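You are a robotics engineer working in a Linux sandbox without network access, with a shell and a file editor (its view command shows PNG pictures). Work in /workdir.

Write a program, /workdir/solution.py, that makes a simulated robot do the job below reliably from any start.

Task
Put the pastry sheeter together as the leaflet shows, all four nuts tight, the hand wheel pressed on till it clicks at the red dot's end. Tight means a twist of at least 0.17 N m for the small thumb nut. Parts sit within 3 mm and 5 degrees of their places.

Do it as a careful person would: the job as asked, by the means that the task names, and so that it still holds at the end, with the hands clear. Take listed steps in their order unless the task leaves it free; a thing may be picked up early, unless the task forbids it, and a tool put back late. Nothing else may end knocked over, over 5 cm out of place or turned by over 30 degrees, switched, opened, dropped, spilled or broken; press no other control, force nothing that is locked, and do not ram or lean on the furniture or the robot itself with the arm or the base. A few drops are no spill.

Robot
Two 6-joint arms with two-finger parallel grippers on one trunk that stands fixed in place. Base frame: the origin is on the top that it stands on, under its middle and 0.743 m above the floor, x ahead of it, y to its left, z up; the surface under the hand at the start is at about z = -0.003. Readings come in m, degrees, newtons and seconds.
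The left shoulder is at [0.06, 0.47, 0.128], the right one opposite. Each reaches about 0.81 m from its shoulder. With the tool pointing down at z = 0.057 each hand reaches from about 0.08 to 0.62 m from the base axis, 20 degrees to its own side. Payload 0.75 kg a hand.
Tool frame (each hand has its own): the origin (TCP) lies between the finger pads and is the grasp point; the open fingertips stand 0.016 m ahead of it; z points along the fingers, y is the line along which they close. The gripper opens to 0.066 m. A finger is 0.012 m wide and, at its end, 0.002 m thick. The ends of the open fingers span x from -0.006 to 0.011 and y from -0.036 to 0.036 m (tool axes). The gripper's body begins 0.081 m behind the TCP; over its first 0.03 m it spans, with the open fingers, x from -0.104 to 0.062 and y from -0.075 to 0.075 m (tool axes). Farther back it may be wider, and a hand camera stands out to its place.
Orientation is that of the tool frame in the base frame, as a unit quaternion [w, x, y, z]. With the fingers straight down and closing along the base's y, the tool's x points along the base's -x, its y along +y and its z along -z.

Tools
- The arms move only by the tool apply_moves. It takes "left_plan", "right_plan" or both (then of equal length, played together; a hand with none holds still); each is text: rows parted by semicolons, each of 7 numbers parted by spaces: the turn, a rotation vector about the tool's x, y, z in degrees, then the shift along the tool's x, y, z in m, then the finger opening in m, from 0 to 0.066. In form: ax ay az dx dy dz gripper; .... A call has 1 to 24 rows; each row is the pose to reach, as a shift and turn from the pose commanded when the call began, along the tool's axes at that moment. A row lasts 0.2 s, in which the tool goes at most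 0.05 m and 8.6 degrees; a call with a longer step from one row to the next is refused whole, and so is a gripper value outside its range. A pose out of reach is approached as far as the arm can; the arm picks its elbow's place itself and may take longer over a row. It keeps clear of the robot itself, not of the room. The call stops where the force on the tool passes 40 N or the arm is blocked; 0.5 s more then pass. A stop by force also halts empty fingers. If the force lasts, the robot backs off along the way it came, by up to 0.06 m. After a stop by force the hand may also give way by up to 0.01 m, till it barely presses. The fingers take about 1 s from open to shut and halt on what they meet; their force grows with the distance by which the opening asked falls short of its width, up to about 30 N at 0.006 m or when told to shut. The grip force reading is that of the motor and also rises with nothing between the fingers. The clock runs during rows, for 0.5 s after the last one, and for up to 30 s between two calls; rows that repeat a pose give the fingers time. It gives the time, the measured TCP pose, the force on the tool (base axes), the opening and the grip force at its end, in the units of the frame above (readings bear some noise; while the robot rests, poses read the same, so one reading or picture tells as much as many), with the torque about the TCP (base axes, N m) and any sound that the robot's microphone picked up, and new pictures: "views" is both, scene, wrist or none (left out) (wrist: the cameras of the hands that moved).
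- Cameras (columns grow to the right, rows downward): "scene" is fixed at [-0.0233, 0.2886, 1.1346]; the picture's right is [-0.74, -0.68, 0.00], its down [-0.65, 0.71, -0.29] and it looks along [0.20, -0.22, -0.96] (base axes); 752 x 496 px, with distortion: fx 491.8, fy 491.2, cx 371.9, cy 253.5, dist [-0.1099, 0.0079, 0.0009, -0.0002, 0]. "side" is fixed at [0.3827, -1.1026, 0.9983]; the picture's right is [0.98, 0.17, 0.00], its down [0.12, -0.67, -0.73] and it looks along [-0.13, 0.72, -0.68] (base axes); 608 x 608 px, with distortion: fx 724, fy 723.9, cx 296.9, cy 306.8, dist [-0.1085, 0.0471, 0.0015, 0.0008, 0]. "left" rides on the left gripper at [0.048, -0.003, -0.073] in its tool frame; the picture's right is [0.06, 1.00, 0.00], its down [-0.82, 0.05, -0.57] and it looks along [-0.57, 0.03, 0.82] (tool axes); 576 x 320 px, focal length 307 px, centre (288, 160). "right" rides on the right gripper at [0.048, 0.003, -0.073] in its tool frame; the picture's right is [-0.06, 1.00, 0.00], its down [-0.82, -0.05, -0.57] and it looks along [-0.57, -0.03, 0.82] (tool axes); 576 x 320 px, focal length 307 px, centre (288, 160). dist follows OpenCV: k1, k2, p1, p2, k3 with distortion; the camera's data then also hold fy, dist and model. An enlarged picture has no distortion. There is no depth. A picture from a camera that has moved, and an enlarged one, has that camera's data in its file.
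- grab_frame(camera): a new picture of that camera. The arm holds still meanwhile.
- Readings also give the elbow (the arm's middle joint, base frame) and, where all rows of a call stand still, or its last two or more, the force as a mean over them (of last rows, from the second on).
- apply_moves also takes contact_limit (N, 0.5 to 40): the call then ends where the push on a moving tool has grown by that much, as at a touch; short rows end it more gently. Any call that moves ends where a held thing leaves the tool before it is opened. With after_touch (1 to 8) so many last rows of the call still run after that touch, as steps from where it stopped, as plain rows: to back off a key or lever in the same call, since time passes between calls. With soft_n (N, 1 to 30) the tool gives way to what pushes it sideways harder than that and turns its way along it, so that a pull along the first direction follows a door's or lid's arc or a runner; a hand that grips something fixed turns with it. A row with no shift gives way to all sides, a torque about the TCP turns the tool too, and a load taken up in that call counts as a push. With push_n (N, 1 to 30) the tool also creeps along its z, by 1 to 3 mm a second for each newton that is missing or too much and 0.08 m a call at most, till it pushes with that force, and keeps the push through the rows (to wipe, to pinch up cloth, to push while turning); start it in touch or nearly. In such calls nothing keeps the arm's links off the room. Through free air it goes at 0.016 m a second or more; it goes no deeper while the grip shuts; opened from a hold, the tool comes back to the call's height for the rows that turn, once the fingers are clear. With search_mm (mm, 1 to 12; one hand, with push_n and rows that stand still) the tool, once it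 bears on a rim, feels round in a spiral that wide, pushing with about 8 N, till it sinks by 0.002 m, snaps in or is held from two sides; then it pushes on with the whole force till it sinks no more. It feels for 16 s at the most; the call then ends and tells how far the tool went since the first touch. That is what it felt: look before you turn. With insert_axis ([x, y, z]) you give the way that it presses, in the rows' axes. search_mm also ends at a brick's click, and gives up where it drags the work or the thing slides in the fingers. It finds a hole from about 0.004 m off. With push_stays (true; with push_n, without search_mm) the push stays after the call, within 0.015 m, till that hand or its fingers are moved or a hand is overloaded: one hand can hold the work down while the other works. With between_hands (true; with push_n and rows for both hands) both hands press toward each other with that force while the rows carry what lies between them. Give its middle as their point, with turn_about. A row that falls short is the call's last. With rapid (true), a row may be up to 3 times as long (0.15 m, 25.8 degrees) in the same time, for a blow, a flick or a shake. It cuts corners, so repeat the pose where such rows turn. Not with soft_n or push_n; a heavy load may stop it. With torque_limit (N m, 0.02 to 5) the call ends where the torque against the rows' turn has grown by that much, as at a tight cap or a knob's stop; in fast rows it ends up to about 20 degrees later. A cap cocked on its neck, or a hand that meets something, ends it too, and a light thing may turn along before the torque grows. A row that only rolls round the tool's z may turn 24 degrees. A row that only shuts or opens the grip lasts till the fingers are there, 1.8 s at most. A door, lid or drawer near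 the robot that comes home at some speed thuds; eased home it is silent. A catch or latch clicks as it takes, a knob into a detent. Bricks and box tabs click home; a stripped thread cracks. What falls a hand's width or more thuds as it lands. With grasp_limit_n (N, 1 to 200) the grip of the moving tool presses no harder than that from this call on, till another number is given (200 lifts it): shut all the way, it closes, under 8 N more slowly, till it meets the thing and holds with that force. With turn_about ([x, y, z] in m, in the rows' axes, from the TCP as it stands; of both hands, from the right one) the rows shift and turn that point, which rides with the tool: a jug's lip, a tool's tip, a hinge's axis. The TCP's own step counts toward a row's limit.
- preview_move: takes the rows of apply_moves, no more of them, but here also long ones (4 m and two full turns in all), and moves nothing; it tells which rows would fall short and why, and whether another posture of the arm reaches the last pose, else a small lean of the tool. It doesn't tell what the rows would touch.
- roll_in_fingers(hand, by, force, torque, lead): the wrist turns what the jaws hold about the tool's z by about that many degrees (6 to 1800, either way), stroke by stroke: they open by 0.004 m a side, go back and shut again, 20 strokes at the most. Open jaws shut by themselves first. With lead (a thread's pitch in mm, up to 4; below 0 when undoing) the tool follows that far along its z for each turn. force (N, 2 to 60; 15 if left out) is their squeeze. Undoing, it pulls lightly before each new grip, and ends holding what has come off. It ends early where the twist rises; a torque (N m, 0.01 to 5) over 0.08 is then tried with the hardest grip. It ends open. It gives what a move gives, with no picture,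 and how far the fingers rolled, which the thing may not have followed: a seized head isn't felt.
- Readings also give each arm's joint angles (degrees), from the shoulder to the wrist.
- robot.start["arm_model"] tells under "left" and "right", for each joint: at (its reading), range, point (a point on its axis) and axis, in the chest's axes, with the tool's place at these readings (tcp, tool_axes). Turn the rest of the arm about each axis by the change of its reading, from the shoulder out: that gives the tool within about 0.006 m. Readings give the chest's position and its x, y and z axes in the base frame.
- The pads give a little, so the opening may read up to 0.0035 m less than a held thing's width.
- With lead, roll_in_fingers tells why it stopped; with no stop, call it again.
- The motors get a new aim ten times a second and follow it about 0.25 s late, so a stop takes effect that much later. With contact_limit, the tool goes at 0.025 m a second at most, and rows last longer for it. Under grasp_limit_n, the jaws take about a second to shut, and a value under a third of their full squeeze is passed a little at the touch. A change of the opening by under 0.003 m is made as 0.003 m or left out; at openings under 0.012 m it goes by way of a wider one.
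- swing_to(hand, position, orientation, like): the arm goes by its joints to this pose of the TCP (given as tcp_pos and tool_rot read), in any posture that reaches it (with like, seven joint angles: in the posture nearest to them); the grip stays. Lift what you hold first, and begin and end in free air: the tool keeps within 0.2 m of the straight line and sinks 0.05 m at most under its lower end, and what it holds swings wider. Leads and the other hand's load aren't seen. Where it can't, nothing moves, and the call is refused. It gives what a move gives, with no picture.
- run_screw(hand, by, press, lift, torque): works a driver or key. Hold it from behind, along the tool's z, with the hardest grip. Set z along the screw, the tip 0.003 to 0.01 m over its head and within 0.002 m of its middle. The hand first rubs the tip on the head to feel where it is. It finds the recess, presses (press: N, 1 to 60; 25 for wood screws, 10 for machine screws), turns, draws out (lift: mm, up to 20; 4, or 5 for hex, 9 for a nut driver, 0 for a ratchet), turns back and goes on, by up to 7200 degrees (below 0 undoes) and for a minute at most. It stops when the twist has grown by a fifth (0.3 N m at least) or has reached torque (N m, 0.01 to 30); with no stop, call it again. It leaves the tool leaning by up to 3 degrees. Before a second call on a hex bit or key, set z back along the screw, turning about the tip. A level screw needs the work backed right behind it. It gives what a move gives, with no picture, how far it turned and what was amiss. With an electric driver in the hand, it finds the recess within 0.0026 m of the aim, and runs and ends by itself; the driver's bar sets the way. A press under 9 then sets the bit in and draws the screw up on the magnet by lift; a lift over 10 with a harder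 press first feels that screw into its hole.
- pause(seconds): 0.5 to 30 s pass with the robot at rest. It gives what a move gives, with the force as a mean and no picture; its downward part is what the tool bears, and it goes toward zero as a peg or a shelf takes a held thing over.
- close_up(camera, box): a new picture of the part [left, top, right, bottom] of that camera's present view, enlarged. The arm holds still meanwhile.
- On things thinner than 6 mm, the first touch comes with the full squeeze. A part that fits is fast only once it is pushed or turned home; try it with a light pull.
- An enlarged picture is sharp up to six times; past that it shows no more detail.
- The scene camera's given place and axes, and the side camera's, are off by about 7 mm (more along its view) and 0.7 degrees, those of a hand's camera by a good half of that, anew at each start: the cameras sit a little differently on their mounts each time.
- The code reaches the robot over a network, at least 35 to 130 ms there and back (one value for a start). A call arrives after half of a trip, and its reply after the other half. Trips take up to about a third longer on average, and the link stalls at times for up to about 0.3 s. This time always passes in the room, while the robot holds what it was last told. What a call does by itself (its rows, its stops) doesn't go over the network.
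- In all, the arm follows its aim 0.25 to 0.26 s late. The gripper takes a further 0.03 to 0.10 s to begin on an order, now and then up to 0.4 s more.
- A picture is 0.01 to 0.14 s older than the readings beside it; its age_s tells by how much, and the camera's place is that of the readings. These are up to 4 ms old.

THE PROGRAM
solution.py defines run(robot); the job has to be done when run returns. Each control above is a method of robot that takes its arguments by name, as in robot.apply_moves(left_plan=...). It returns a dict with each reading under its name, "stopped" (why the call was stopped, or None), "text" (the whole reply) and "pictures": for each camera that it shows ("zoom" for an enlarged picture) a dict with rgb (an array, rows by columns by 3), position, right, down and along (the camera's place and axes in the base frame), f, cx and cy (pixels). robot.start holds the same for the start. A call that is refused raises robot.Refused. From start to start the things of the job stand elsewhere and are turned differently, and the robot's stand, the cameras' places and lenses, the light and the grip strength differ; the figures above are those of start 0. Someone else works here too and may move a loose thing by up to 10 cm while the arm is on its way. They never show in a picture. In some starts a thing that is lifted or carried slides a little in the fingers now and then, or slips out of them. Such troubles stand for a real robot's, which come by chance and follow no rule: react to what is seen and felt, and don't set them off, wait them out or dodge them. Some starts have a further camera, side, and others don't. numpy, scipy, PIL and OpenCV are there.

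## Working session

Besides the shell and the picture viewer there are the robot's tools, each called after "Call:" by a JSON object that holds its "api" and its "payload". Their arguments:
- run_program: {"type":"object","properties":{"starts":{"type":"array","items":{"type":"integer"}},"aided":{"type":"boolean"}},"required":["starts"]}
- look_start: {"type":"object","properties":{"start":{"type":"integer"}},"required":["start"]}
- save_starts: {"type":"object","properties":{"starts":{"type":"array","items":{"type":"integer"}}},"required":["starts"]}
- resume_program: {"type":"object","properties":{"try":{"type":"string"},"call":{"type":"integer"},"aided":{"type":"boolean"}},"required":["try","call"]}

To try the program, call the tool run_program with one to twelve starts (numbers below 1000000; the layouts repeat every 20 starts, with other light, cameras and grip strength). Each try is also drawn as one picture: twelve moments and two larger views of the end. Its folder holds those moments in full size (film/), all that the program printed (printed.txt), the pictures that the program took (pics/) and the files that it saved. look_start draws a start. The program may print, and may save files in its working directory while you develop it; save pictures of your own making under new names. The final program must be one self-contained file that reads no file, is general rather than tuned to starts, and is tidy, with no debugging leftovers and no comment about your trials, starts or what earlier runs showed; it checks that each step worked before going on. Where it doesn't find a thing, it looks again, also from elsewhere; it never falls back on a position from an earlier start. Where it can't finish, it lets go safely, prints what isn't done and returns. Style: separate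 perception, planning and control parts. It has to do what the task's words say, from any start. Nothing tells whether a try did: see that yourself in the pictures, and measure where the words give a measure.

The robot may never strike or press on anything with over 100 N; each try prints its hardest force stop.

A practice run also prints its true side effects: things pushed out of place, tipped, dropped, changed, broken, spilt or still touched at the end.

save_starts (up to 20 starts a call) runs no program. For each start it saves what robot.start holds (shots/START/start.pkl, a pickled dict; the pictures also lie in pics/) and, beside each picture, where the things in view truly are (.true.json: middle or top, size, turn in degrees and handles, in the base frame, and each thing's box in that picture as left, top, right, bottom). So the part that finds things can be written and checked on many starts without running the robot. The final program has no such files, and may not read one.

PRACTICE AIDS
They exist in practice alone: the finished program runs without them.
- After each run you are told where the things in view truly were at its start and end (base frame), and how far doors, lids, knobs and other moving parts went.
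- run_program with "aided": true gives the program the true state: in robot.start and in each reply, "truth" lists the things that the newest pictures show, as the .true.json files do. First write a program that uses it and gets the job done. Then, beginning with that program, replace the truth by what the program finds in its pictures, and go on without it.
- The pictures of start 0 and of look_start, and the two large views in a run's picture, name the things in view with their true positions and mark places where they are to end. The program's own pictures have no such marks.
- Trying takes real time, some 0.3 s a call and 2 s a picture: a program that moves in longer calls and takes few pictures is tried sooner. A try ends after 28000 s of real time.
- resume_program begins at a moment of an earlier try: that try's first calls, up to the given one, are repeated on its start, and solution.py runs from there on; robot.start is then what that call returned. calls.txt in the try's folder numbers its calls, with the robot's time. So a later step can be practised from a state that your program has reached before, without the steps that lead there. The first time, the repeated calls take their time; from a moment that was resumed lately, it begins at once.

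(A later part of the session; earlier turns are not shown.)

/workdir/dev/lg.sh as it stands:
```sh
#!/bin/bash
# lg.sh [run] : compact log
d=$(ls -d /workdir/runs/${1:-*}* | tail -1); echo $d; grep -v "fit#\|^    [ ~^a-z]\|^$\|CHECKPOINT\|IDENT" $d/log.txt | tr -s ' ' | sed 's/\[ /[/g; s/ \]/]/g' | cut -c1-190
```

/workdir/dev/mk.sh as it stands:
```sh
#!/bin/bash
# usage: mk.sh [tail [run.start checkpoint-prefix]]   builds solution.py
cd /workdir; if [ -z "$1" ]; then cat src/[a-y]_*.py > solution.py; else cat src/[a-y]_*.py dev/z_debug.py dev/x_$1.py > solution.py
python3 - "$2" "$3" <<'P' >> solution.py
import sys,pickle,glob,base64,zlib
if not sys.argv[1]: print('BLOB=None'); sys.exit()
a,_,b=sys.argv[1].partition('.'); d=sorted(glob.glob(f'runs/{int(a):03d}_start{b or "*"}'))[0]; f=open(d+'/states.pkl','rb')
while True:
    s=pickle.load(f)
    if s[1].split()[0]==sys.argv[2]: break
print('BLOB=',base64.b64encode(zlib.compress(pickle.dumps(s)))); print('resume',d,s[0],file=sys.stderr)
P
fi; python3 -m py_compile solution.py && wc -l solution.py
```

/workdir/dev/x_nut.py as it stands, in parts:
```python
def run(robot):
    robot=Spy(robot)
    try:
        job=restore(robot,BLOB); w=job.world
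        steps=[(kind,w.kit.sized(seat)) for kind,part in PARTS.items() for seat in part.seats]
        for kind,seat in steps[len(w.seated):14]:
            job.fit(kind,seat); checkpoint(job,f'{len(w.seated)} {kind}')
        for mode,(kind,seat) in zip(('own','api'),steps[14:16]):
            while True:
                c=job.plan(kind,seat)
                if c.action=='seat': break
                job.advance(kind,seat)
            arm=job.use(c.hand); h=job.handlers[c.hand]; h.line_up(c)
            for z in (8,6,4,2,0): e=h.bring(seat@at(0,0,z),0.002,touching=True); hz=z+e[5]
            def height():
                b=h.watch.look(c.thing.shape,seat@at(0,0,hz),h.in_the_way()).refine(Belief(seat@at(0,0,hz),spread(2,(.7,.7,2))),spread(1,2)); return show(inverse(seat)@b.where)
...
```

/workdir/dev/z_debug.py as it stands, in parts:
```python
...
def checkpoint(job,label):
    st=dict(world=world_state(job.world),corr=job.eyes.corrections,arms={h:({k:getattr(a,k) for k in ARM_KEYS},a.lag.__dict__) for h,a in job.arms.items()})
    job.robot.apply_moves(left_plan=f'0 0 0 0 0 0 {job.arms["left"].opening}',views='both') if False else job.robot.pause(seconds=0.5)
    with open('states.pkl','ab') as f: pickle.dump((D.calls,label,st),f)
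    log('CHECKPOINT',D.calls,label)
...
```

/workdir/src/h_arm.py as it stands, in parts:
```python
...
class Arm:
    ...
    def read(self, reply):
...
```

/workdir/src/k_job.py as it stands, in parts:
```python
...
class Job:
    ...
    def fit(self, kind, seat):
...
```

View /workdir/runs/029_start20/film.png

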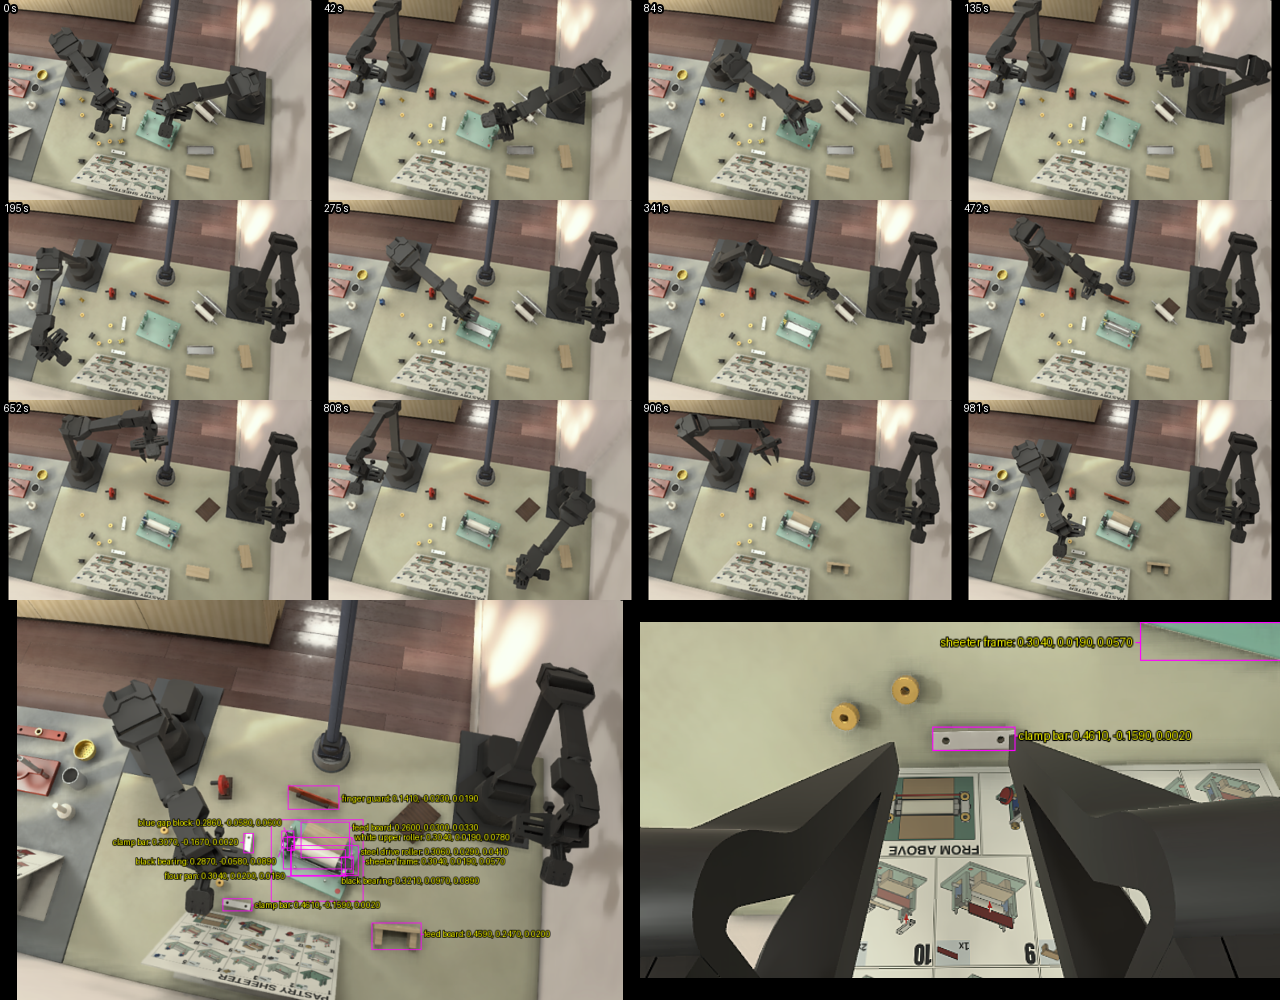

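```bash
cd /workdir && python3 - <<'E'
s=open('dev/x_nut.py').read()
s=s.replace("""        for kind,seat in steps[len(w.seated):14]:
            job.fit(kind,seat); checkpoint(job,f'{len(w.seated)} {kind}')
""","")
open('dev/x_nut.py','w').write(s)
E
dev/mk.sh nut 27 13; tail -2 runs/027*/calls.txt | cut -c1-100
```

```text
2585 solution.py
838 978.2 s close_up
839 979.4 s pauseresume runs/027_start20 839
```

Call:
{"api": "resume_program", "payload": {"try": "027_start20", "call": 839, "aided": true}}

```text
start 20: the program ran to its end; ended at 1650 s after 220 calls; force stops 0; side effects: sh nut0 is still touched; picture: runs/030_start20/film.png
truly, at the start (base frame, m): sheeter frame middle [0.304, 0.019, 0.057], turned 77.0 degrees; flour pan middle [0.368, 0.251, 0.003], turned 101.0 degrees; brass bearing middle [0.403, -0.157, 0.005], turned -148.0 degrees; brass bearing middle [0.226, -0.429, 0.005], turned -28.0 degrees; blue gap block middle [0.141, -0.154, 0.015], turned 168.0 degrees; blue gap block middle [0.263, -0.53, 0.015], turned 116.0 degrees; black bearing middle [0.543, -0.331, 0.008], turned 10.0 degrees; black bearing middle [0.407, -0.314, 0.008], turned 71.0 degrees; steel drive roller middle [0.111, 0.271, 0.019], turned -34.0 degrees; white upper roller middle [0.171, 0.242, 0.019], turned 146.0 degrees; clamp bar middle [0.307, -0.167, 0.002], turned -83.0 degrees; feed board middle [0.48, 0.247, 0.02], turned 91.0 degrees; clamp bar middle [0.461, -0.159, 0.002], turned -179.0 degrees; feed board middle [0.362, 0.475, 0.02], turned -165.0 degrees; finger guard middle [0.141, -0.023, 0.019], turned -101.0 degrees; small thumb nut middle [0.335, -0.232, 0.004], turned -125.0 degrees
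truly, at the end (base frame, m): sheeter frame middle [0.304, 0.019, 0.057], turned 77.0 degrees; flour pan middle [0.304, 0.019, 0.016], turned 77.0 degrees; brass bearing middle [0.286, -0.058, 0.033], turned 77.0 degrees; brass bearing middle [0.322, 0.097, 0.033], turned 77.0 degrees; blue gap block middle [0.287, -0.059, 0.06], turned -103.0 degrees; blue gap block middle [0.322, 0.097, 0.06], turned -103.0 degrees; black bearing middle [0.322, 0.097, 0.089], turned 77.0 degrees; black bearing middle [0.286, -0.059, 0.089], turned 77.0 degrees; steel drive roller middle [0.307, 0.028, 0.041], turned 167.0 degrees; white upper roller middle [0.305, 0.02, 0.078], turned -13.0 degrees; clamp bar middle [0.286, -0.058, 0.106], turned -104.0 degrees; feed board middle [0.26, 0.03, 0.033], turned 77.0 degrees; clamp bar middle [0.461, -0.159, 0.002], turned -179.0 degrees; feed board middle [0.349, 0.01, 0.033], turned 77.0 degrees; finger guard middle [0.332, 0.012, 0.084], turned -103.0 degrees; small thumb nut middle [0.262, -0.053, 0.12], turned 99.0 degrees
```

```bash
cd /workdir && dev/lg.sh 030
```

```text
/workdir/runs/030_start20
[839 0s] PLAN pick up: nut right lean 0 drop 0 at [0.31 -0.4 -0.] 1.8s
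[839 0s] PLAN pick up: nut right lean 0 drop 0 at [0.31 -0.4 -0.] 1.7s
[854 1002s] PICKED nut w=19.9/21.0 off [0. 0. -0.1 -0.5 -0.8 0.1]
[854 1002s] PLAN seat: nut right lean 0 drop 0 at [-0.08 -0.02 0.11] 0.1s
[859 1011s] WATCH from [34. 191. 195.]
[864 1013s] z=135 err [0. -0.1 0.1 -0.5 -0.5 1.] F [3 4 1] slip [1.1 -0.3 -0.7] T[-158.2 -62. -138. -7.1]
[867 1015s] z=121 err [-0. -0.2 0.1 -0.7 -0.9 0.9] F [2 0 1] slip [1.2 -0.3 -0.7] T[-158. -61.7 -124. -7.1]
[870 1017s] z=121 err [0.1 0.3 0.1 -1.5 0. -0.5] F [-2 -4 -1] slip [1.3 -0.4 -0.7] T[-157.2 -62.6 -122.6 -7.1]
[873 1019s] z=121 err [-0.1 -0.3 -0.1 0.7 -0.7 0.5] F [-2 -3 0] slip [1.3 -0.3 -0.7] T[-159.3 -61.9 -123.6 -6.9]
[876 1020s] z=120 err [-0.4 -0.3 0.1 -0. -0.2 -0.7] F [0 0 1] slip [1.3 -0.3 -0.6] T[-158.6 -62.4 -121.1 -7.1]
[879 1022s] z=118 err [-0.1 -0.2 0.1 -0. -0.2 -0.2] F [-2 -4 -1] slip [1.3 -0.3 -0.5] T[-158.7 -62.3 -119.6 -7.1]
[882 1024s] z=116 err [-0. -0.2 -0.2 -0. -0.2 1.8] F [-1 -5 2] slip [1.4 -0.3 -0.5] T[-158.7 -62.3 -119.6 -6.8]
[885 1026s] z=114 err [-0.1 -0.3 -0.1 -0. -0.2 3.8] F [-1 -1 9] slip [1.5 -0.3 -0.5] T[-158.7 -62.4 -119.6 -6.9]
[888 1028s] z=112 err [-0. -0.3 -0.1 -0. -0.2 5.8] F [0 -2 9] slip [1.6 -0.3 -0.4] T[-158.7 -62.4 -119.6 -6.9]
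[891 1029s] z=116 err [0.1 -0. -0. -0. -0.1 1.] F [-3 -4 0] slip [1.7 -0.4 -0.4] T[-158.7 -62.4 -119.6 -7.]
[894 1034s] stroke 0 to -55 M [-0.03 -0.04 0.12] F [-4. -6. 3.] nut [0.6 0.3 0. 0.1 -0.1 5.8]
[899 1045s] stroke 1 to -55 M [0.09 -0.17 0.06] F [-3. -4. 1.] nut [0.6 0.1 -0. 0.1 -0. 5.4]
[904 1056s] stroke 2 to -54 M [0.1 -0.21 0.06] F [-3. -4. 0.] nut [0.6 0.3 -0. 0.1 0. 5.1]
[909 1067s] stroke 3 to -55 M [0.05 -0.19 0.09] F [-4. -6. -1.] nut [0.7 0.3 0. 0.1 -0. 4.9]
[914 1078s] stroke 4 to -55 M [0.09 -0.06 0.08] F [-5. -4. 0.] nut [0.7 0.4 0. 0.1 -0. 4.6]
[919 1089s] stroke 5 to -55 M [0.05 -0.06 0.1] F [-5. -6. -0.] nut [0.6 0.1 0. 0.1 -0. 4.3]
[924 1100s] stroke 6 to -54 M [0.1 -0.22 0.07] F [-4. -4. -0.] nut [0.5 -0.2 0. 0.1 -0.1 4.]
[929 1111s] stroke 7 to -54 M [-0.02 -0.18 0.08] F [-4. -5. 0.] nut [0.7 -0.2 0. 0.1 -0.1 3.8]
[934 1122s] stroke 8 to -54 M [0.02 -0.25 0.06] F [-4. -7. 0.] nut [0.6 0.4 0. 0.1 -0. 3.4]
[939 1133s] stroke 9 to -54 M [0.06 -0.14 0.05] F [-4. -4. 0.] nut [0.6 -0. 0. 0.1 0. 3.1]
[944 1144s] stroke 10 to -55 M [0.1 -0.21 0.08] F [-4. -5. 1.] nut [0.6 0.1 0. 0.1 -0. 2.9]
[949 1155s] stroke 11 to -54 M [0.01 -0.19 0.09] F [-6. -6. 1.] nut [0.6 0.1 0. 0.1 -0. 2.6]
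[954 1166s] stroke 12 to -54 M [0.08 -0.19 0.06] F [-4. -5. 0.] nut [0.6 -0.1 -0. 0.1 -0. 2.3]
[959 1177s] stroke 13 to -54 M [0.12 -0.1 0.07] F [-3. -4. -0.] nut [0.7 0.2 0. 0.1 -0. 2.]
[964 1188s] stroke 14 to -55 M [0.02 -0.18 0.08] F [-4. -5. -1.] nut [0.4 -0.4 0. 0.1 -0.1 1.7]
[969 1199s] stroke 15 to -55 M [0.09 -0.16 0.] F [-4. -5. 1.] nut [0.6 -0.1 0. 0.1 -0.1 1.5]
[974 1210s] stroke 16 to -54 M [0.02 -0.03 0.03] F [-3. -3. -0.] nut [0.7 0.6 -0. 0. -0.1 1.2]
[979 1221s] stroke 17 to -55 M [0.03 -0.24 0.05] F [-4. -3. -0.] nut [0.8 0.3 -0. 0.1 -0.1 1.]
[984 1232s] stroke 18 to -55 M [0.05 -0.18 0.08] F [-5. -4. 0.] nut [1.2 0.3 0. 0. -0.2 0.7]
[989 1243s] stroke 19 to -55 M [0.09 -0.15 0.07] F [-4. -4. 0.] nut [1.1 0.1 0. 0.1 -0.2 0.4]
[994 1254s] stroke 20 to -55 M [0.11 -0.21 0.08] F [-4. -6. 0.] nut [1.3 0.4 0. 0. -0.1 0.2]
[997 1262s] > apply_moves stopped in row 7 (right hand): the torque grew by the amount asked; the commanded pose is now the measured one
[999 1263s] stroke 21 to 15 M [0.01 -0.04 -0.07] F [-1. 0. -0.] nut [0.9 -0. 0. 0.1 -0.3 0.1]
[1000 1265s] PLAN pick up: nut right lean 0 drop 0 at [0.33 -0.23 -0.] 1.8s
[1000 1265s] PLAN pick up: nut right lean 0 drop 0 at [0.33 -0.23 -0.] 1.7s
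[1016 1287s] PICKED nut w=20.3/21.0 off [0.2 -0.5 -0. -0.6 -0.7 0.]
[1016 1287s] PLAN seat: nut right lean 0 drop 0 at [-0.08 0.02 0.11] 0.1s
[1022 1301s] WATCH from [54. 275. 281.]
[1027 1304s] z=135 err [0.2 0. -0.4 -0.7 -0.7 0.3] F [2 4 -1] slip [-1. -0. -1.] T[-0.8 0.1 0.7 -34.6]
[1030 1306s] z=121 err [-0.1 0.1 0.2 -0.3 -0.7 -0.3] F [2 1 1] slip [-1.1 0. -1.] T[-0.2 0.3 0.2 -34.2]
[1033 1307s] z=120 err [0.6 -0.3 0.2 0.1 0.5 -1.1] F [2 3 0] slip [-1.4 0.1 -1.] T[-0.8 0.2 0.3 -34.2]
[1036 1309s] z=118 err [0.5 -0.3 -0.2 0. 0.2 -0.] F [-1 -5 0] slip [-1.6 0.2 -1.] T[-0.5 -0.5 0.2 -34.8]
[1039 1311s] z=116 err [0.3 -0.2 -0.1 -0. 0.1 1.9] F [0 0 4] slip [-1.8 0.2 -1.] T[-0.4 -0.4 0.2 -34.9]
[1042 1312s] z=114 err [0.2 -0.2 -0.1 0. 0.1 3.9] F [0 0 12] slip [-2. 0.3 -1.] T[-0.5 -0.4 0.3 -35.9]
[1045 1314s] z=112 err [0.4 -0.3 -0.1 0. 0.1 5.9] F [0 0 12] slip [-2.1 0.3 -1.] T[-0.5 -0.4 0.3 -35.9]
[1048 1316s] z=116 err [0.3 -0.1 -0. -0.1 0.1 1.] F [-3 -5 -1] slip [-2.3 0.4 -1.] T[-0.4 -0.4 0.3 -36.]
[1049 1407s] > roll_in_fingers fingers rolled: 582.0 | strokes: 6
[1050 1407s] roll 0 M [-0.05 -0.01 0.] nut [0.9 -0.5 -0. 0. 0.1 4.3] ['stopped', 'text', 'time_s', 'chest position', 'chest axes', 'fingers rolled', 'strokes', 'truth', 'pictures']
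[1051 1478s] > roll_in_fingers fingers rolled: 720.0 | strokes: 5
[1052 1478s] roll 1 M [0.01 -0.01 0.11] nut [0.9 -0.3 0. -0. 0.1 2.4] ['stopped', 'text', 'time_s', 'chest position', 'chest axes', 'fingers rolled', 'strokes', 'truth', 'pictures']
[1053 1560s] > roll_in_fingers fingers rolled: 415.0 | strokes: 5 | stopped: the twist at the wrist rose to the torque asked for
[1054 1560s] roll 2 M [-0.04 0.04 -0.06] nut [0.7 -0.1 0. -0. -0.1 1.3] ['stopped', 'text', 'time_s', 'chest position', 'chest axes', 'fingers rolled', 'strokes', 'truth', 'pictures']
[1055 1605s] > roll_in_fingers fingers rolled: 13.0 | strokes: 2 | stopped: the twist at the wrist rose to the torque asked for
[1056 1605s] roll 3 M [0.03 0.01 -0.03] nut [1. -0.1 -0. -0.1 0. 1.3] ['stopped', 'text', 'time_s', 'chest position', 'chest axes', 'fingers rolled', 'strokes', 'truth', 'pictures']
[1057 1648s] > roll_in_fingers fingers rolled: 0.0 | strokes: 2 | stopped: the twist at the wrist rose to the torque asked for
[1058 1648s] roll 4 M [-0.03 0.02 0.03] nut [1. -0.1 0. 0. -0. 1.1] ['stopped', 'text', 'time_s', 'chest position', 'chest axes', 'fingers rolled', 'strokes', 'truth', 'pictures']
```

```bash
cd /workdir && cat > solution.py <<'E'
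import numpy as np
def run(robot):
    out=[]
    def go(a,n=1,**k):
        r=robot.apply_moves(right_plan='; '.join([f'0 0 {a*(i+1)/n} 0 0 0 0' for i in range(n)]+[f'0 0 {a} 0 0 0 0']*2),**k)
        ex=[l for l in r['text'].split('\n') if l.strip() and not l.startswith(('time_s','left_','right_','chest','truth'))]
        print(a,k,r['right_joint angles'][6],r['right_moment'][2],r['right_grip_force'],[e[:70] for e in ex])
    for i in range(4): go(1)
    for i in range(6): go(2)
    for i in range(5): go(5)
    for i in range(3): go(15,3)
E
sed -n 997p runs/030*/calls.txt | cut -c1-100; head -2 runs/030*/calls.txt | cut -c1-100;  tail -1 runs/030*/calls.txt | cut -c1-100
```

```text
997 1262.0 s apply_moves
1 0.1 s grab_frame
2 0.1 s close_up
1059 1649.5 s apply_moves
```

Call:
{"api": "resume_program", "payload": {"try": "030_start20", "call": 997, "aided": true}}

```text
start 20: the program ran to its end; ended at 1284 s after 18 calls; force stops 0; side effects: sh nut3 is still touched; picture: runs/031_start20/film.png
truly, at the start (base frame, m): sheeter frame middle [0.304, 0.019, 0.057], turned 77.0 degrees; flour pan middle [0.368, 0.251, 0.003], turned 101.0 degrees; brass bearing middle [0.403, -0.157, 0.005], turned -148.0 degrees; brass bearing middle [0.226, -0.429, 0.005], turned -28.0 degrees; blue gap block middle [0.141, -0.154, 0.015], turned 168.0 degrees; blue gap block middle [0.263, -0.53, 0.015], turned 116.0 degrees; black bearing middle [0.543, -0.331, 0.008], turned 10.0 degrees; black bearing middle [0.407, -0.314, 0.008], turned 71.0 degrees; steel drive roller middle [0.111, 0.271, 0.019], turned -34.0 degrees; white upper roller middle [0.171, 0.242, 0.019], turned 146.0 degrees; clamp bar middle [0.307, -0.167, 0.002],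 turned -83.0 degrees; feed board middle [0.48, 0.247, 0.02], turned 91.0 degrees; clamp bar middle [0.461, -0.159, 0.002], turned -179.0 degrees; feed board middle [0.362, 0.475, 0.02], turned -165.0 degrees; finger guard middle [0.141, -0.023, 0.019], turned -101.0 degrees; small thumb nut middle [0.335, -0.232, 0.004], turned -125.0 degrees
truly, at the end (base frame, m): sheeter frame middle [0.304, 0.019, 0.057], turned 77.0 degrees; flour pan middle [0.304, 0.019, 0.016], turned 77.0 degrees; brass bearing middle [0.286, -0.058, 0.033], turned 77.0 degrees; blue gap block middle [0.286, -0.058, 0.06], turned -103.0 degrees; black bearing middle [0.322, 0.097, 0.089], turned 77.0 degrees; black bearing middle [0.286, -0.058, 0.089], turned 77.0 degrees; steel drive roller middle [0.307, 0.029, 0.041], turned 167.0 degrees; white upper roller middle [0.304, 0.02, 0.078], turned -13.0 degrees; clamp bar middle [0.286, -0.059, 0.106], turned -103.0 degrees; feed board middle [0.26, 0.03, 0.033], turned 77.0 degrees; clamp bar middle [0.461, -0.159, 0.002], turned -179.0 degrees; feed board middle [0.349, 0.01, 0.033], turned 77.0 degrees; finger guard middle [0.332, 0.013, 0.084], turned -103.0 degrees; small thumb nut middle [0.335, -0.232, 0.004], turned -125.0 degrees; small thumb nut middle [0.438, -0.268, 0.004], turned -117.0 degrees; small thumb nut middle [0.416, -0.214, 0.004], turned -178.0 degrees
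1 {} 68.6 0.17 30.6 ["right joints allow a turn about the tool's z of: [100.0, -240.0]"]
1 {} 69.4 0.24 31.2 ["right joints allow a turn about the tool's z of: [100.0, -240.0]"]
1 {} 70.4 0.21 31.4 ["right joints allow a turn about the tool's z of: [100.0, -240.0]"]
1 {} 71.4 0.25 30.8 ["right joints allow a turn about the tool's z of: [100.0, -240.0]"]
2 {} 73.2 0.27 30.7 ["right joints allow a turn about the tool's z of: [100.0, -250.0]"]
2 {} 75.3 0.25 31.2 ["right joints allow a turn about the tool's z of: [90.0, -250.0]"]
2 {} 77.1 0.2 31.0 ["right joints allow a turn about the tool's z of: [90.0, -250.0]"]
2 {} 79.4 0.21 31.3 ["right joints allow a turn about the tool's z of: [90.0, -250.0]"]
2 {} 81.3 0.2 30.9 ["right joints allow a turn about the tool's z of: [90.0, -250.0]"]
2 {} 83.2 0.2 30.9 ["right joints allow a turn about the tool's z of: [90.0, -260.0]"]
5 {} 88.3 0.14 31.3 ["right joints allow a turn about the tool's z of: [80.0, -260.0]"]
5 {} 93.6 0.12 31.0 ["right joints allow a turn about the tool's z of: [80.0, -270.0]"]
5 {} 98.6 0.24 30.8 ["right joints allow a turn about the tool's z of: [70.0, -270.0]"]
5 {} 103.6 0.26 30.6 ["right joints allow a turn about the tool's z of: [70.0, -280.0]"]
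5 {} 108.4 0.28 30.5 ["right joints allow a turn about the tool's z of: [60.0, -280.0]"]
15 {} 123.9 0.08 30.7 ["right joints allow a turn about the tool's z of: [50.0, -300.0]"]
15 {} 138.3 0.28 31.0 ["right joints allow a turn about the tool's z of: [30.0, -310.0]"]
15 {} 153.3 0.23 31.0 ["right joints allow a turn about the tool's z of: [20.0, -330.0]"]
```

```bash
cd /workdir && ls runs/030*/pics | tail -4; ls runs/030*/pics | wc -l; python3 - <<'E'
import cv2,glob,numpy as np
f=sorted(glob.glob('runs/030*/pics/*zoom*.png'))
print(len(f),f[-1])
ims=[cv2.imread(x) for x in (f[-1],f[-3],f[-16],f[-17])]
cv2.imwrite('dev/m.png',np.vstack([np.hstack(ims[:2]),np.hstack(ims[2:])]))
E
```

```text
992_zoom.json
992_zoom.png
997_zoom.json
997_zoom.png
170
49 runs/030_start20/pics/997_zoom.png
```

View /workdir/dev/m.png

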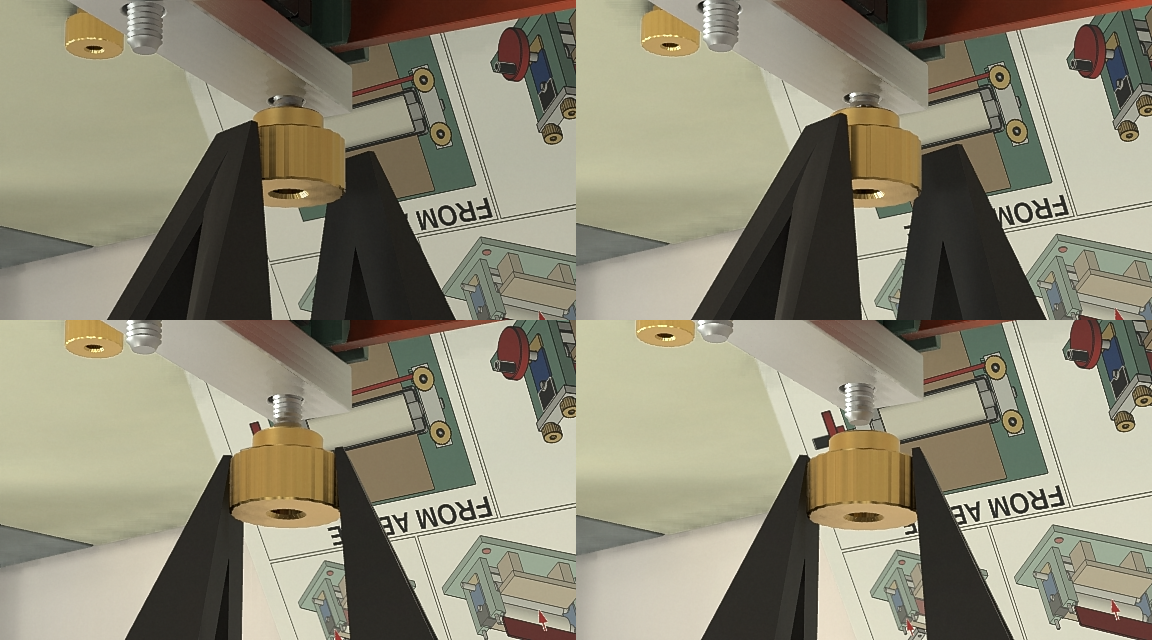

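```bash
cd /workdir && python3 - <<'E'
import cv2,glob,numpy as np
f=sorted(glob.glob('runs/030*/pics/*zoom*.png'),key=lambda x:int(x.split('/')[-1].split('_')[0]))
print([x.split('/')[-1][:4] for x in f[-20:]])
ims=[cv2.imread(x) for x in (f[-1],f[-4],f[-17],f[-18])]
cv2.imwrite('dev/m.png',np.vstack([np.hstack(ims[:2]),np.hstack(ims[2:])]))
E
```

```text
['1039', '1044', '1049', '1054', '1059', '1083', '1085', '1088', '1091', '1094', '1097', '1100', '1103', '1106', '1109', '1112', '1114', '1117', '1119', '1122']
```

View /workdir/dev/m.png

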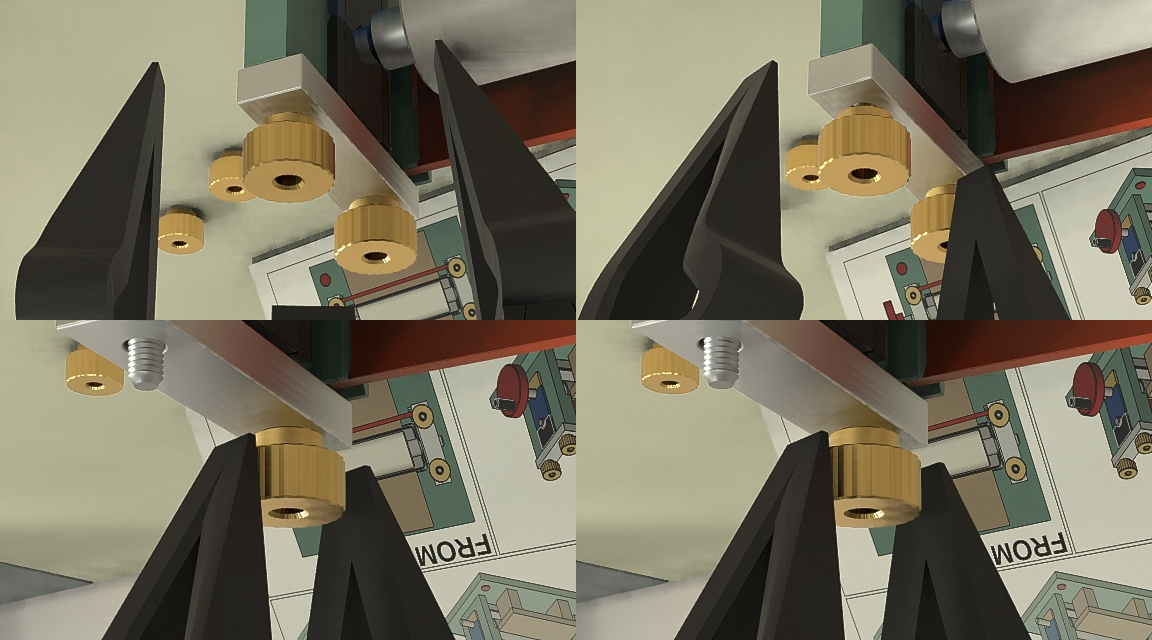

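```bash
cd /workdir && cat > solution.py <<'E'
import numpy as np
def run(robot):
    def yaw():
        th=robot.grab_frame(camera='left')['truth']
        return [(t['yaw'],t['centre'][2]) for t in th if 'nut' in t['name'] and t['centre'][2]>.05]
    def go(a,n=1,g=0,dz=0,**k):
        return robot.apply_moves(right_plan='; '.join([f'0 0 {a*(i+1)/n} 0 0 {dz*(i+1)/n} {g}' for i in range(n)]+[f'0 0 {a} 0 0 {dz} {g}']),**k)
    def rep(r,*a):
        ex=[l[:80] for l in r['text'].split('\n') if l.strip() and not l.startswith(('time_s','left','right','chest','truth'))]
        print(*a,r['right_joint angles'][6],r['right_moment'][2],yaw(),ex)
    r=go(0); rep(r)
    def back(r,to):
        go(0,1,.029); go(to-r['right_joint angles'][6],10,.029); return go(0)
    for i in range(16):
        back(r,-85); r=go(170,9,0,.00044,torque_limit=0.1)
        if i<2 or r['stopped']: rep(r,i)
        if r['stopped']: break
    for lim in (.1,.15,.2,.25,.3,.35,.4,.5,.7):
        r=back(r,0); y=yaw(); r=go(40,20,torque_limit=lim); rep(r,lim,y)
    go(0,1,.029); print(yaw())
E
```

```text
(no output)
```

Call:
{"api": "resume_program", "payload": {"try": "030_start20", "call": 1048, "aided": true}}

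```text
start 20: the program ran to its end; ended at 1558 s after 124 calls; force stops 0; side effects: none; picture: runs/032_start20/film.png
truly, at the start (base frame, m): sheeter frame middle [0.304, 0.019, 0.057], turned 77.0 degrees; flour pan middle [0.368, 0.251, 0.003], turned 101.0 degrees; brass bearing middle [0.403, -0.157, 0.005], turned -148.0 degrees; brass bearing middle [0.226, -0.429, 0.005], turned -28.0 degrees; blue gap block middle [0.141, -0.154, 0.015], turned 168.0 degrees; blue gap block middle [0.263, -0.53, 0.015], turned 116.0 degrees; black bearing middle [0.543, -0.331, 0.008], turned 10.0 degrees; black bearing middle [0.407, -0.314, 0.008], turned 71.0 degrees; steel drive roller middle [0.111, 0.271, 0.019], turned -34.0 degrees; white upper roller middle [0.171, 0.242, 0.019], turned 146.0 degrees; clamp bar middle [0.307, -0.167, 0.002], turned -83.0 degrees; feed board middle [0.48, 0.247, 0.02], turned 91.0 degrees; clamp bar middle [0.461, -0.159, 0.002], turned -179.0 degrees; feed board middle [0.362, 0.475, 0.02], turned -165.0 degrees; finger guard middle [0.141, -0.023, 0.019], turned -101.0 degrees; small thumb nut middle [0.335, -0.232, 0.004], turned -125.0 degrees
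truly, at the end (base frame, m): sheeter frame middle [0.304, 0.02, 0.057], turned 77.0 degrees; flour pan middle [0.304, 0.019, 0.016], turned 77.0 degrees; brass bearing middle [0.286, -0.058, 0.033], turned 77.0 degrees; brass bearing middle [0.322, 0.097, 0.033], turned 77.0 degrees; blue gap block middle [0.286, -0.058, 0.06], turned -103.0 degrees; blue gap block middle [0.322, 0.097, 0.06], turned -102.0 degrees; black bearing middle [0.322, 0.097, 0.089], turned 77.0 degrees; black bearing middle [0.286, -0.058, 0.089], turned 77.0 degrees; steel drive roller middle [0.307, 0.029, 0.041], turned 167.0 degrees; white upper roller middle [0.304, 0.02, 0.078], turned -13.0 degrees; clamp bar middle [0.286, -0.058, 0.106], turned -103.0 degrees; feed board middle [0.26, 0.03, 0.033], turned 77.0 degrees; clamp bar middle [0.461, -0.159, 0.002], turned -179.0 degrees; feed board middle [0.349, 0.01, 0.033], turned 77.0 degrees; finger guard middle [0.332, 0.013, 0.084], turned -103.0 degrees; small thumb nut middle [0.263, -0.053, 0.119], turned 98.0 degrees
-73.7 0.05 [(94.0, 0.124)] []
0 84.7 0.09 [(-72.0, 0.124)] []
1 85.0 0.12 [(145.0, 0.124)] []
0.1 [(89.0, 0.12)] 40.0 0.1 [(49.0, 0.12)] []
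0.15 [(49.0, 0.12)] 39.9 0.08 [(9.0, 0.119)] []
0.2 [(10.0, 0.119)] 40.2 0.04 [(-29.0, 0.119)] []
0.25 [(-28.0, 0.119)] 40.0 0.09 [(-68.0, 0.119)] []
0.3 [(-68.0, 0.119)] 39.7 0.09 [(-108.0, 0.119)] []
0.35 [(-107.0, 0.119)] 40.0 0.06 [(-146.0, 0.119)] []
0.4 [(-144.0, 0.119)] 40.3 0.09 [(176.0, 0.119)] []
0.5 [(177.0, 0.119)] 39.8 0.08 [(137.0, 0.119)] []
0.7 [(138.0, 0.119)] 40.0 0.06 [(98.0, 0.119)] []
[(98.0, 0.119)]
```

```bash
cd /workdir && python3 - <<'E'
s=open('solution.py').read()
s=s.replace("r=go(0); rep(r)","r=go(0,1,.029)").replace("for i in range(16):\n        back(r,-85); r=go(170,9,0,.00044,torque_limit=0.1)\n        if i<2 or r['stopped']: rep(r,i)","for i in range(8):\n        back(r,-30); r=go(90,15,0,.0001,torque_limit=0.1)\n        rep(r,i)")
open('solution.py','w').write(s)
E
```

```text
(no output)
```

Call:
{"api": "resume_program", "payload": {"try": "032_start20", "call": 1172, "aided": true}}

```text
start 20: the program ran to its end; ended at 1680 s after 67 calls; force stops 0; side effects: none; picture: runs/033_start20/film.png
truly, at the start (base frame, m): sheeter frame middle [0.304, 0.019, 0.057], turned 77.0 degrees; flour pan middle [0.368, 0.251, 0.003], turned 101.0 degrees; brass bearing middle [0.403, -0.157, 0.005], turned -148.0 degrees; brass bearing middle [0.226, -0.429, 0.005], turned -28.0 degrees; blue gap block middle [0.141, -0.154, 0.015], turned 168.0 degrees; blue gap block middle [0.263, -0.53, 0.015], turned 116.0 degrees; black bearing middle [0.543, -0.331, 0.008], turned 10.0 degrees; black bearing middle [0.407, -0.314, 0.008], turned 71.0 degrees; steel drive roller middle [0.111, 0.271, 0.019], turned -34.0 degrees; white upper roller middle [0.171, 0.242, 0.019], turned 146.0 degrees; clamp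 bar middle [0.307, -0.167, 0.002], turned -83.0 degrees; feed board middle [0.48, 0.247, 0.02], turned 91.0 degrees; clamp bar middle [0.461, -0.159, 0.002], turned -179.0 degrees; feed board middle [0.362, 0.475, 0.02], turned -165.0 degrees; finger guard middle [0.141, -0.023, 0.019], turned -101.0 degrees; small thumb nut middle [0.335, -0.232, 0.004], turned -125.0 degrees
truly, at the end (base frame, m): sheeter frame middle [0.304, 0.02, 0.057], turned 77.0 degrees; flour pan middle [0.304, 0.019, 0.016], turned 77.0 degrees; brass bearing middle [0.286, -0.058, 0.033], turned 77.0 degrees; brass bearing middle [0.322, 0.097, 0.033], turned 77.0 degrees; blue gap block middle [0.286, -0.058, 0.06], turned -103.0 degrees; blue gap block middle [0.322, 0.097, 0.06], turned -102.0 degrees; black bearing middle [0.322, 0.097, 0.089], turned 77.0 degrees; black bearing middle [0.286, -0.058, 0.089], turned 77.0 degrees; steel drive roller middle [0.307, 0.029, 0.041], turned 167.0 degrees; white upper roller middle [0.304, 0.02, 0.078], turned -13.0 degrees; clamp bar middle [0.286, -0.058, 0.106], turned -103.0 degrees; feed board middle [0.26, 0.03, 0.033], turned 77.0 degrees; clamp bar middle [0.461, -0.159, 0.002], turned -179.0 degrees; feed board middle [0.349, 0.01, 0.033], turned 77.0 degrees; finger guard middle [0.332, 0.013, 0.084], turned -103.0 degrees; small thumb nut middle [0.263, -0.053, 0.119], turned -19.0 degrees
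0 60.0 0.07 [(10.0, 0.119)] []
1 34.2 -0.13 [(5.0, 0.119)] ['stopped in row 12 (right hand): the torque grew by the amount asked; the command']
0.1 [(5.0, 0.119)] 15.1 -0.16 [(3.0, 0.119)] ['stopped in row 10 (right hand): the torque grew by the amount asked; the command']
0.15 [(3.0, 0.119)] 19.5 -0.06 [(-1.0, 0.119)] ['stopped in row 11 (right hand): the torque grew by the amount asked; the command']
0.2 [(-1.0, 0.119)] 24.9 -0.13 [(-4.0, 0.119)] ['stopped in row 14 (right hand): the torque grew by the amount asked; the command']
0.25 [(-4.0, 0.119)] 38.8 0.19 [(-7.0, 0.119)] []
0.3 [(-7.0, 0.119)] 40.2 0.21 [(-8.0, 0.119)] []
0.35 [(-8.0, 0.119)] 39.6 0.23 [(-10.0, 0.119)] []
0.4 [(-10.0, 0.119)] 40.3 0.23 [(-11.0, 0.119)] []
0.5 [(-11.0, 0.119)] 39.7 0.22 [(-12.0, 0.119)] []
0.7 [(-12.0, 0.119)] 40.5 0.11 [(-19.0, 0.118)] []
[(-19.0, 0.119)]
```

```bash
cd /workdir && cat > solution.py <<'E'
import numpy as np
from scipy.spatial.transform import Rotation as R
def run(robot):
    def yaw():
        th=robot.grab_frame(camera='left')['truth']
        return [(t['yaw']) for t in th if 'nut' in t['name'] and t['centre'][2]>.05 or 'frame' in t['name']]
    def go(a,n=1,g=0,dz=0,**k):
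        r=robot.apply_moves(right_plan='; '.join([f'0 0 {a*(i+1)/n} 0 0 {dz*(i+1)/n} {g}' for i in range(n)]+[f'0 0 {a} 0 0 {dz} {g}']*2),**k)
        ex=[l[:80] for l in r['text'].split('\n') if l.strip() and not l.startswith(('time_s','left','right','chest','truth'))]
        if ex: print(ex)
        return r
    def M(): return round(np.mean([robot.pause(seconds=0.5)['right_moment'][2] for _ in range(3)]),2)
    def off(r):
        w,x,y,z=r['right_tool_rot']; v=R.from_quat([x,y,z,w]).as_matrix()[:,1]; return (np.degrees(np.arctan2(v[1],v[0]))-77+90)%180-90
    r=go(0,1,.029); go(5,1,.029); print('free +',M()); r=go(-5,1,.029); print('free -',M())
    for dz in (-3,3,3,4,4):
        go(off(r)-9,8,.029); r=go(0,2,.029,dz/1000); r=go(0); o=[]
        for i in range(4): r=go(4,2); o.append(float(M()))
        robot.close_up(camera='left',box=[230,100,350,170])
        print(r['right_tcp_pos'][2],r['right_gripper_width'],o,yaw()); r=go(0,1,.029)
    go(0,3,.029,-.012); go(0)
    for i in range(6): r=go(0,1,0,.002); print(r['right_tcp_pos'][2],r['right_mean force'][2],end='; ')
    go(0,1,.029)
E
```

```text
(no output)
```

Call:
{"api": "resume_program", "payload": {"try": "033_start20", "call": 1239, "aided": true}}

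```text
start 20: the program ran to its end; ended at 1825 s after 128 calls; force stops 0; side effects: none; picture: runs/034_start20/film.png
truly, at the start (base frame, m): sheeter frame middle [0.304, 0.019, 0.057], turned 77.0 degrees; flour pan middle [0.368, 0.251, 0.003], turned 101.0 degrees; brass bearing middle [0.403, -0.157, 0.005], turned -148.0 degrees; brass bearing middle [0.226, -0.429, 0.005], turned -28.0 degrees; blue gap block middle [0.141, -0.154, 0.015], turned 168.0 degrees; blue gap block middle [0.263, -0.53, 0.015], turned 116.0 degrees; black bearing middle [0.543, -0.331, 0.008], turned 10.0 degrees; black bearing middle [0.407, -0.314, 0.008], turned 71.0 degrees; steel drive roller middle [0.111, 0.271, 0.019], turned -34.0 degrees; white upper roller middle [0.171, 0.242, 0.019], turned 146.0 degrees; clamp bar middle [0.307, -0.167, 0.002], turned -83.0 degrees; feed board middle [0.48, 0.247, 0.02], turned 91.0 degrees; clamp bar middle [0.461, -0.159, 0.002], turned -179.0 degrees; feed board middle [0.362, 0.475, 0.02], turned -165.0 degrees; finger guard middle [0.141, -0.023, 0.019], turned -101.0 degrees; small thumb nut middle [0.335, -0.232, 0.004], turned -125.0 degrees
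truly, at the end (base frame, m): sheeter frame middle [0.304, 0.02, 0.057], turned 77.0 degrees; flour pan middle [0.304, 0.02, 0.016], turned 77.0 degrees; brass bearing middle [0.286, -0.058, 0.033], turned 77.0 degrees; brass bearing middle [0.322, 0.098, 0.033], turned 77.0 degrees; blue gap block middle [0.286, -0.058, 0.06], turned -103.0 degrees; blue gap block middle [0.322, 0.097, 0.06], turned -103.0 degrees; black bearing middle [0.322, 0.097, 0.089], turned 77.0 degrees; black bearing middle [0.286, -0.058, 0.089], turned 77.0 degrees; steel drive roller middle [0.307, 0.029, 0.041], turned 167.0 degrees; white upper roller middle [0.304, 0.02, 0.078], turned -13.0 degrees; clamp bar middle [0.286, -0.058, 0.106], turned -103.0 degrees; feed board middle [0.26, 0.031, 0.033], turned 77.0 degrees; clamp bar middle [0.461, -0.159, 0.002], turned -179.0 degrees; feed board middle [0.349, 0.009, 0.033], turned 77.0 degrees; finger guard middle [0.332, 0.013, 0.084], turned -103.0 degrees; small thumb nut middle [0.263, -0.052, 0.119], turned -33.0 degrees
free + 0.06
free - -0.03
0.1272 0.0203 [0.22, 0.22, 0.21, 0.17] [77.0, -19.0]
0.1274 0.0203 [0.2, 0.18, 0.23, 0.2] [77.0, -20.0]
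0.1263 0.0203 [0.24, 0.23, 0.23, 0.17] [77.0, -21.0]
0.1239 0.0203 [0.2, 0.26, 0.27, 0.22] [77.0, -22.0]
0.119 0.0182 [0.23, 0.25, 0.24, 0.44] [77.0, -33.0]
0.1226 0.19; 0.1226 0.45; 0.1226 4.88; 0.1226 7.5; 0.1226 8.73; 0.1225 10.36;
```

```bash
cd /workdir && cat > dev/last.py <<'E'
"""last.py run kind i j ... : montage of pictures by index"""
import cv2,glob,sys,numpy as np
f=sorted(glob.glob(f'/workdir/runs/{sys.argv[1]}*/pics/*{sys.argv[2]}*.png'),key=lambda x:int(x.split('/')[-1].split('_')[0]))
ims=[cv2.resize(cv2.imread(f[int(i)]),(432,240),interpolation=cv2.INTER_AREA) for i in sys.argv[3:]]
while len(ims)%3: ims.append(0*ims[0])
cv2.imwrite('/workdir/dev/m.png',np.vstack([np.hstack(ims[i:i+3]) for i in range(0,len(ims),3)]))
E
python3 dev/last.py 034 zoom -5 -2 -1
```

```text
(no output)
```

View /workdir/dev/m.png

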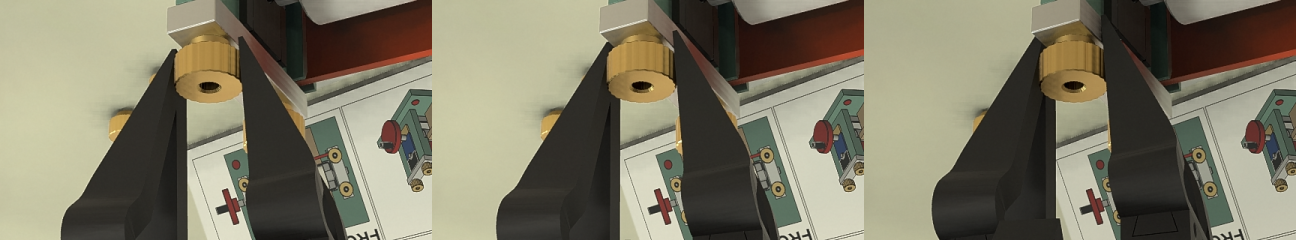

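```bash
cd /workdir && python3 - <<'E'
s=open('solution.py').read()
s=s[:s.index("    r=go(0,1,.029); go(5")]+'''    def series(a,n): 
        o=[]
        for i in range(n): r=go(a); o.append(f"{r['right_joint angles'][6]:.1f}/{M()}/{yaw()[1]:.0f}")
        print(' '.join(o))
    series(1,12); series(2,10); series(-1.5,8)
    go(-50,5); series(30,2)
    for i in range(6):
        go(0,1,.029); go(-15,2,.029); go(0); go(15,3); print(yaw()[1],end=' ')
    series(-2,10)
'''
open('solution.py','w').write(s)
E
sed -n 1176,1180p runs/033*/calls.txt
```

```text
1176 1564.0 s apply_moves
1177 1570.2 s apply_moves
1178 1570.3 s grab_frame
1179 1571.4 s apply_moves
1180 1574.2 s apply_moves
```

Call:
{"api": "resume_program", "payload": {"try": "033_start20", "call": 1178, "aided": true}}

```text
start 20: the program crashed; ended at 1703 s after 152 calls; force stops 0; side effects: sh nut0 is still touched; picture: runs/035_start20/film.png
truly, at the start (base frame, m): sheeter frame middle [0.304, 0.019, 0.057], turned 77.0 degrees; flour pan middle [0.368, 0.251, 0.003], turned 101.0 degrees; brass bearing middle [0.403, -0.157, 0.005], turned -148.0 degrees; brass bearing middle [0.226, -0.429, 0.005], turned -28.0 degrees; blue gap block middle [0.141, -0.154, 0.015], turned 168.0 degrees; blue gap block middle [0.263, -0.53, 0.015], turned 116.0 degrees; black bearing middle [0.543, -0.331, 0.008], turned 10.0 degrees; black bearing middle [0.407, -0.314, 0.008], turned 71.0 degrees; steel drive roller middle [0.111, 0.271, 0.019], turned -34.0 degrees; white upper roller middle [0.171, 0.242, 0.019], turned 146.0 degrees; clamp bar middle [0.307, -0.167, 0.002], turned -83.0 degrees; feed board middle [0.48, 0.247, 0.02], turned 91.0 degrees; clamp bar middle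 [0.461, -0.159, 0.002], turned -179.0 degrees; feed board middle [0.362, 0.475, 0.02], turned -165.0 degrees; finger guard middle [0.141, -0.023, 0.019], turned -101.0 degrees; small thumb nut middle [0.335, -0.232, 0.004], turned -125.0 degrees
truly, at the end (base frame, m): sheeter frame middle [0.304, 0.02, 0.057], turned 77.0 degrees; flour pan middle [0.304, 0.019, 0.016], turned 77.0 degrees; brass bearing middle [0.286, -0.058, 0.033], turned 77.0 degrees; brass bearing middle [0.322, 0.098, 0.033], turned 77.0 degrees; blue gap block middle [0.286, -0.058, 0.06], turned -103.0 degrees; blue gap block middle [0.322, 0.097, 0.06], turned -102.0 degrees; black bearing middle [0.322, 0.097, 0.089], turned 77.0 degrees; black bearing middle [0.286, -0.058, 0.089], turned 77.0 degrees; steel drive roller middle [0.307, 0.029, 0.041], turned 167.0 degrees; white upper roller middle [0.304, 0.02, 0.078], turned -13.0 degrees; clamp bar middle [0.286, -0.058, 0.106], turned -103.0 degrees; feed board middle [0.26, 0.031, 0.033], turned 77.0 degrees; clamp bar middle [0.461, -0.159, 0.002], turned -179.0 degrees; feed board middle [0.349, 0.01, 0.033], turned 77.0 degrees; finger guard middle [0.332, 0.013, 0.084], turned -103.0 degrees; small thumb nut middle [0.262, -0.052, 0.119], turned 44.0 degrees
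60.7/0.1/9 62.1/0.08/8 62.8/0.09/8 63.8/0.05/7 64.9/0.04/7 65.6/0.07/7 67.1/0.03/7 68.1/0.1/7 69.1/0.1/6 70.2/0.1/6 70.4/0.13/5 71.8/0.13/5
73.8/0.13/3 75.7/0.12/2 77.6/0.15/0 79.8/0.16/-1 81.7/0.16/-3 83.6/0.14/-4 85.7/0.2/-5 87.6/0.19/-6 89.4/0.19/-7 91.8/0.22/-8
91.3/0.04/-8 89.7/0.01/-8 88.4/-0.05/-8 87.0/-0.05/-8 85.5/-0.09/-8 84.1/-0.08/-7 82.8/-0.09/-7 81.4/-0.14/-6
Traceback (most recent call last):
  File "solution.py", line 20, in run
    go(-50,5); series(30,2)
               ~~~~~~^^^^^^
  File "solution.py", line 17, in series
    for i in range(n): r=go(a); o.append(f"{r['right_joint angles'][6]:.1f}/{M()}/{yaw()[1]:.0f}")
                         ~~^^^
  File "solution.py", line 8, in go
    r=robot.apply_moves(right_plan='; '.join([f'0 0 {a*(i+1)/n} 0 0 {dz*(i+1)/n} {g}' for i in range(n)]+[f'0 0 {a} 0 0 {dz} {g}']*2),**k)
Refused: row 1 steps farther than a row can; nothing moved
```

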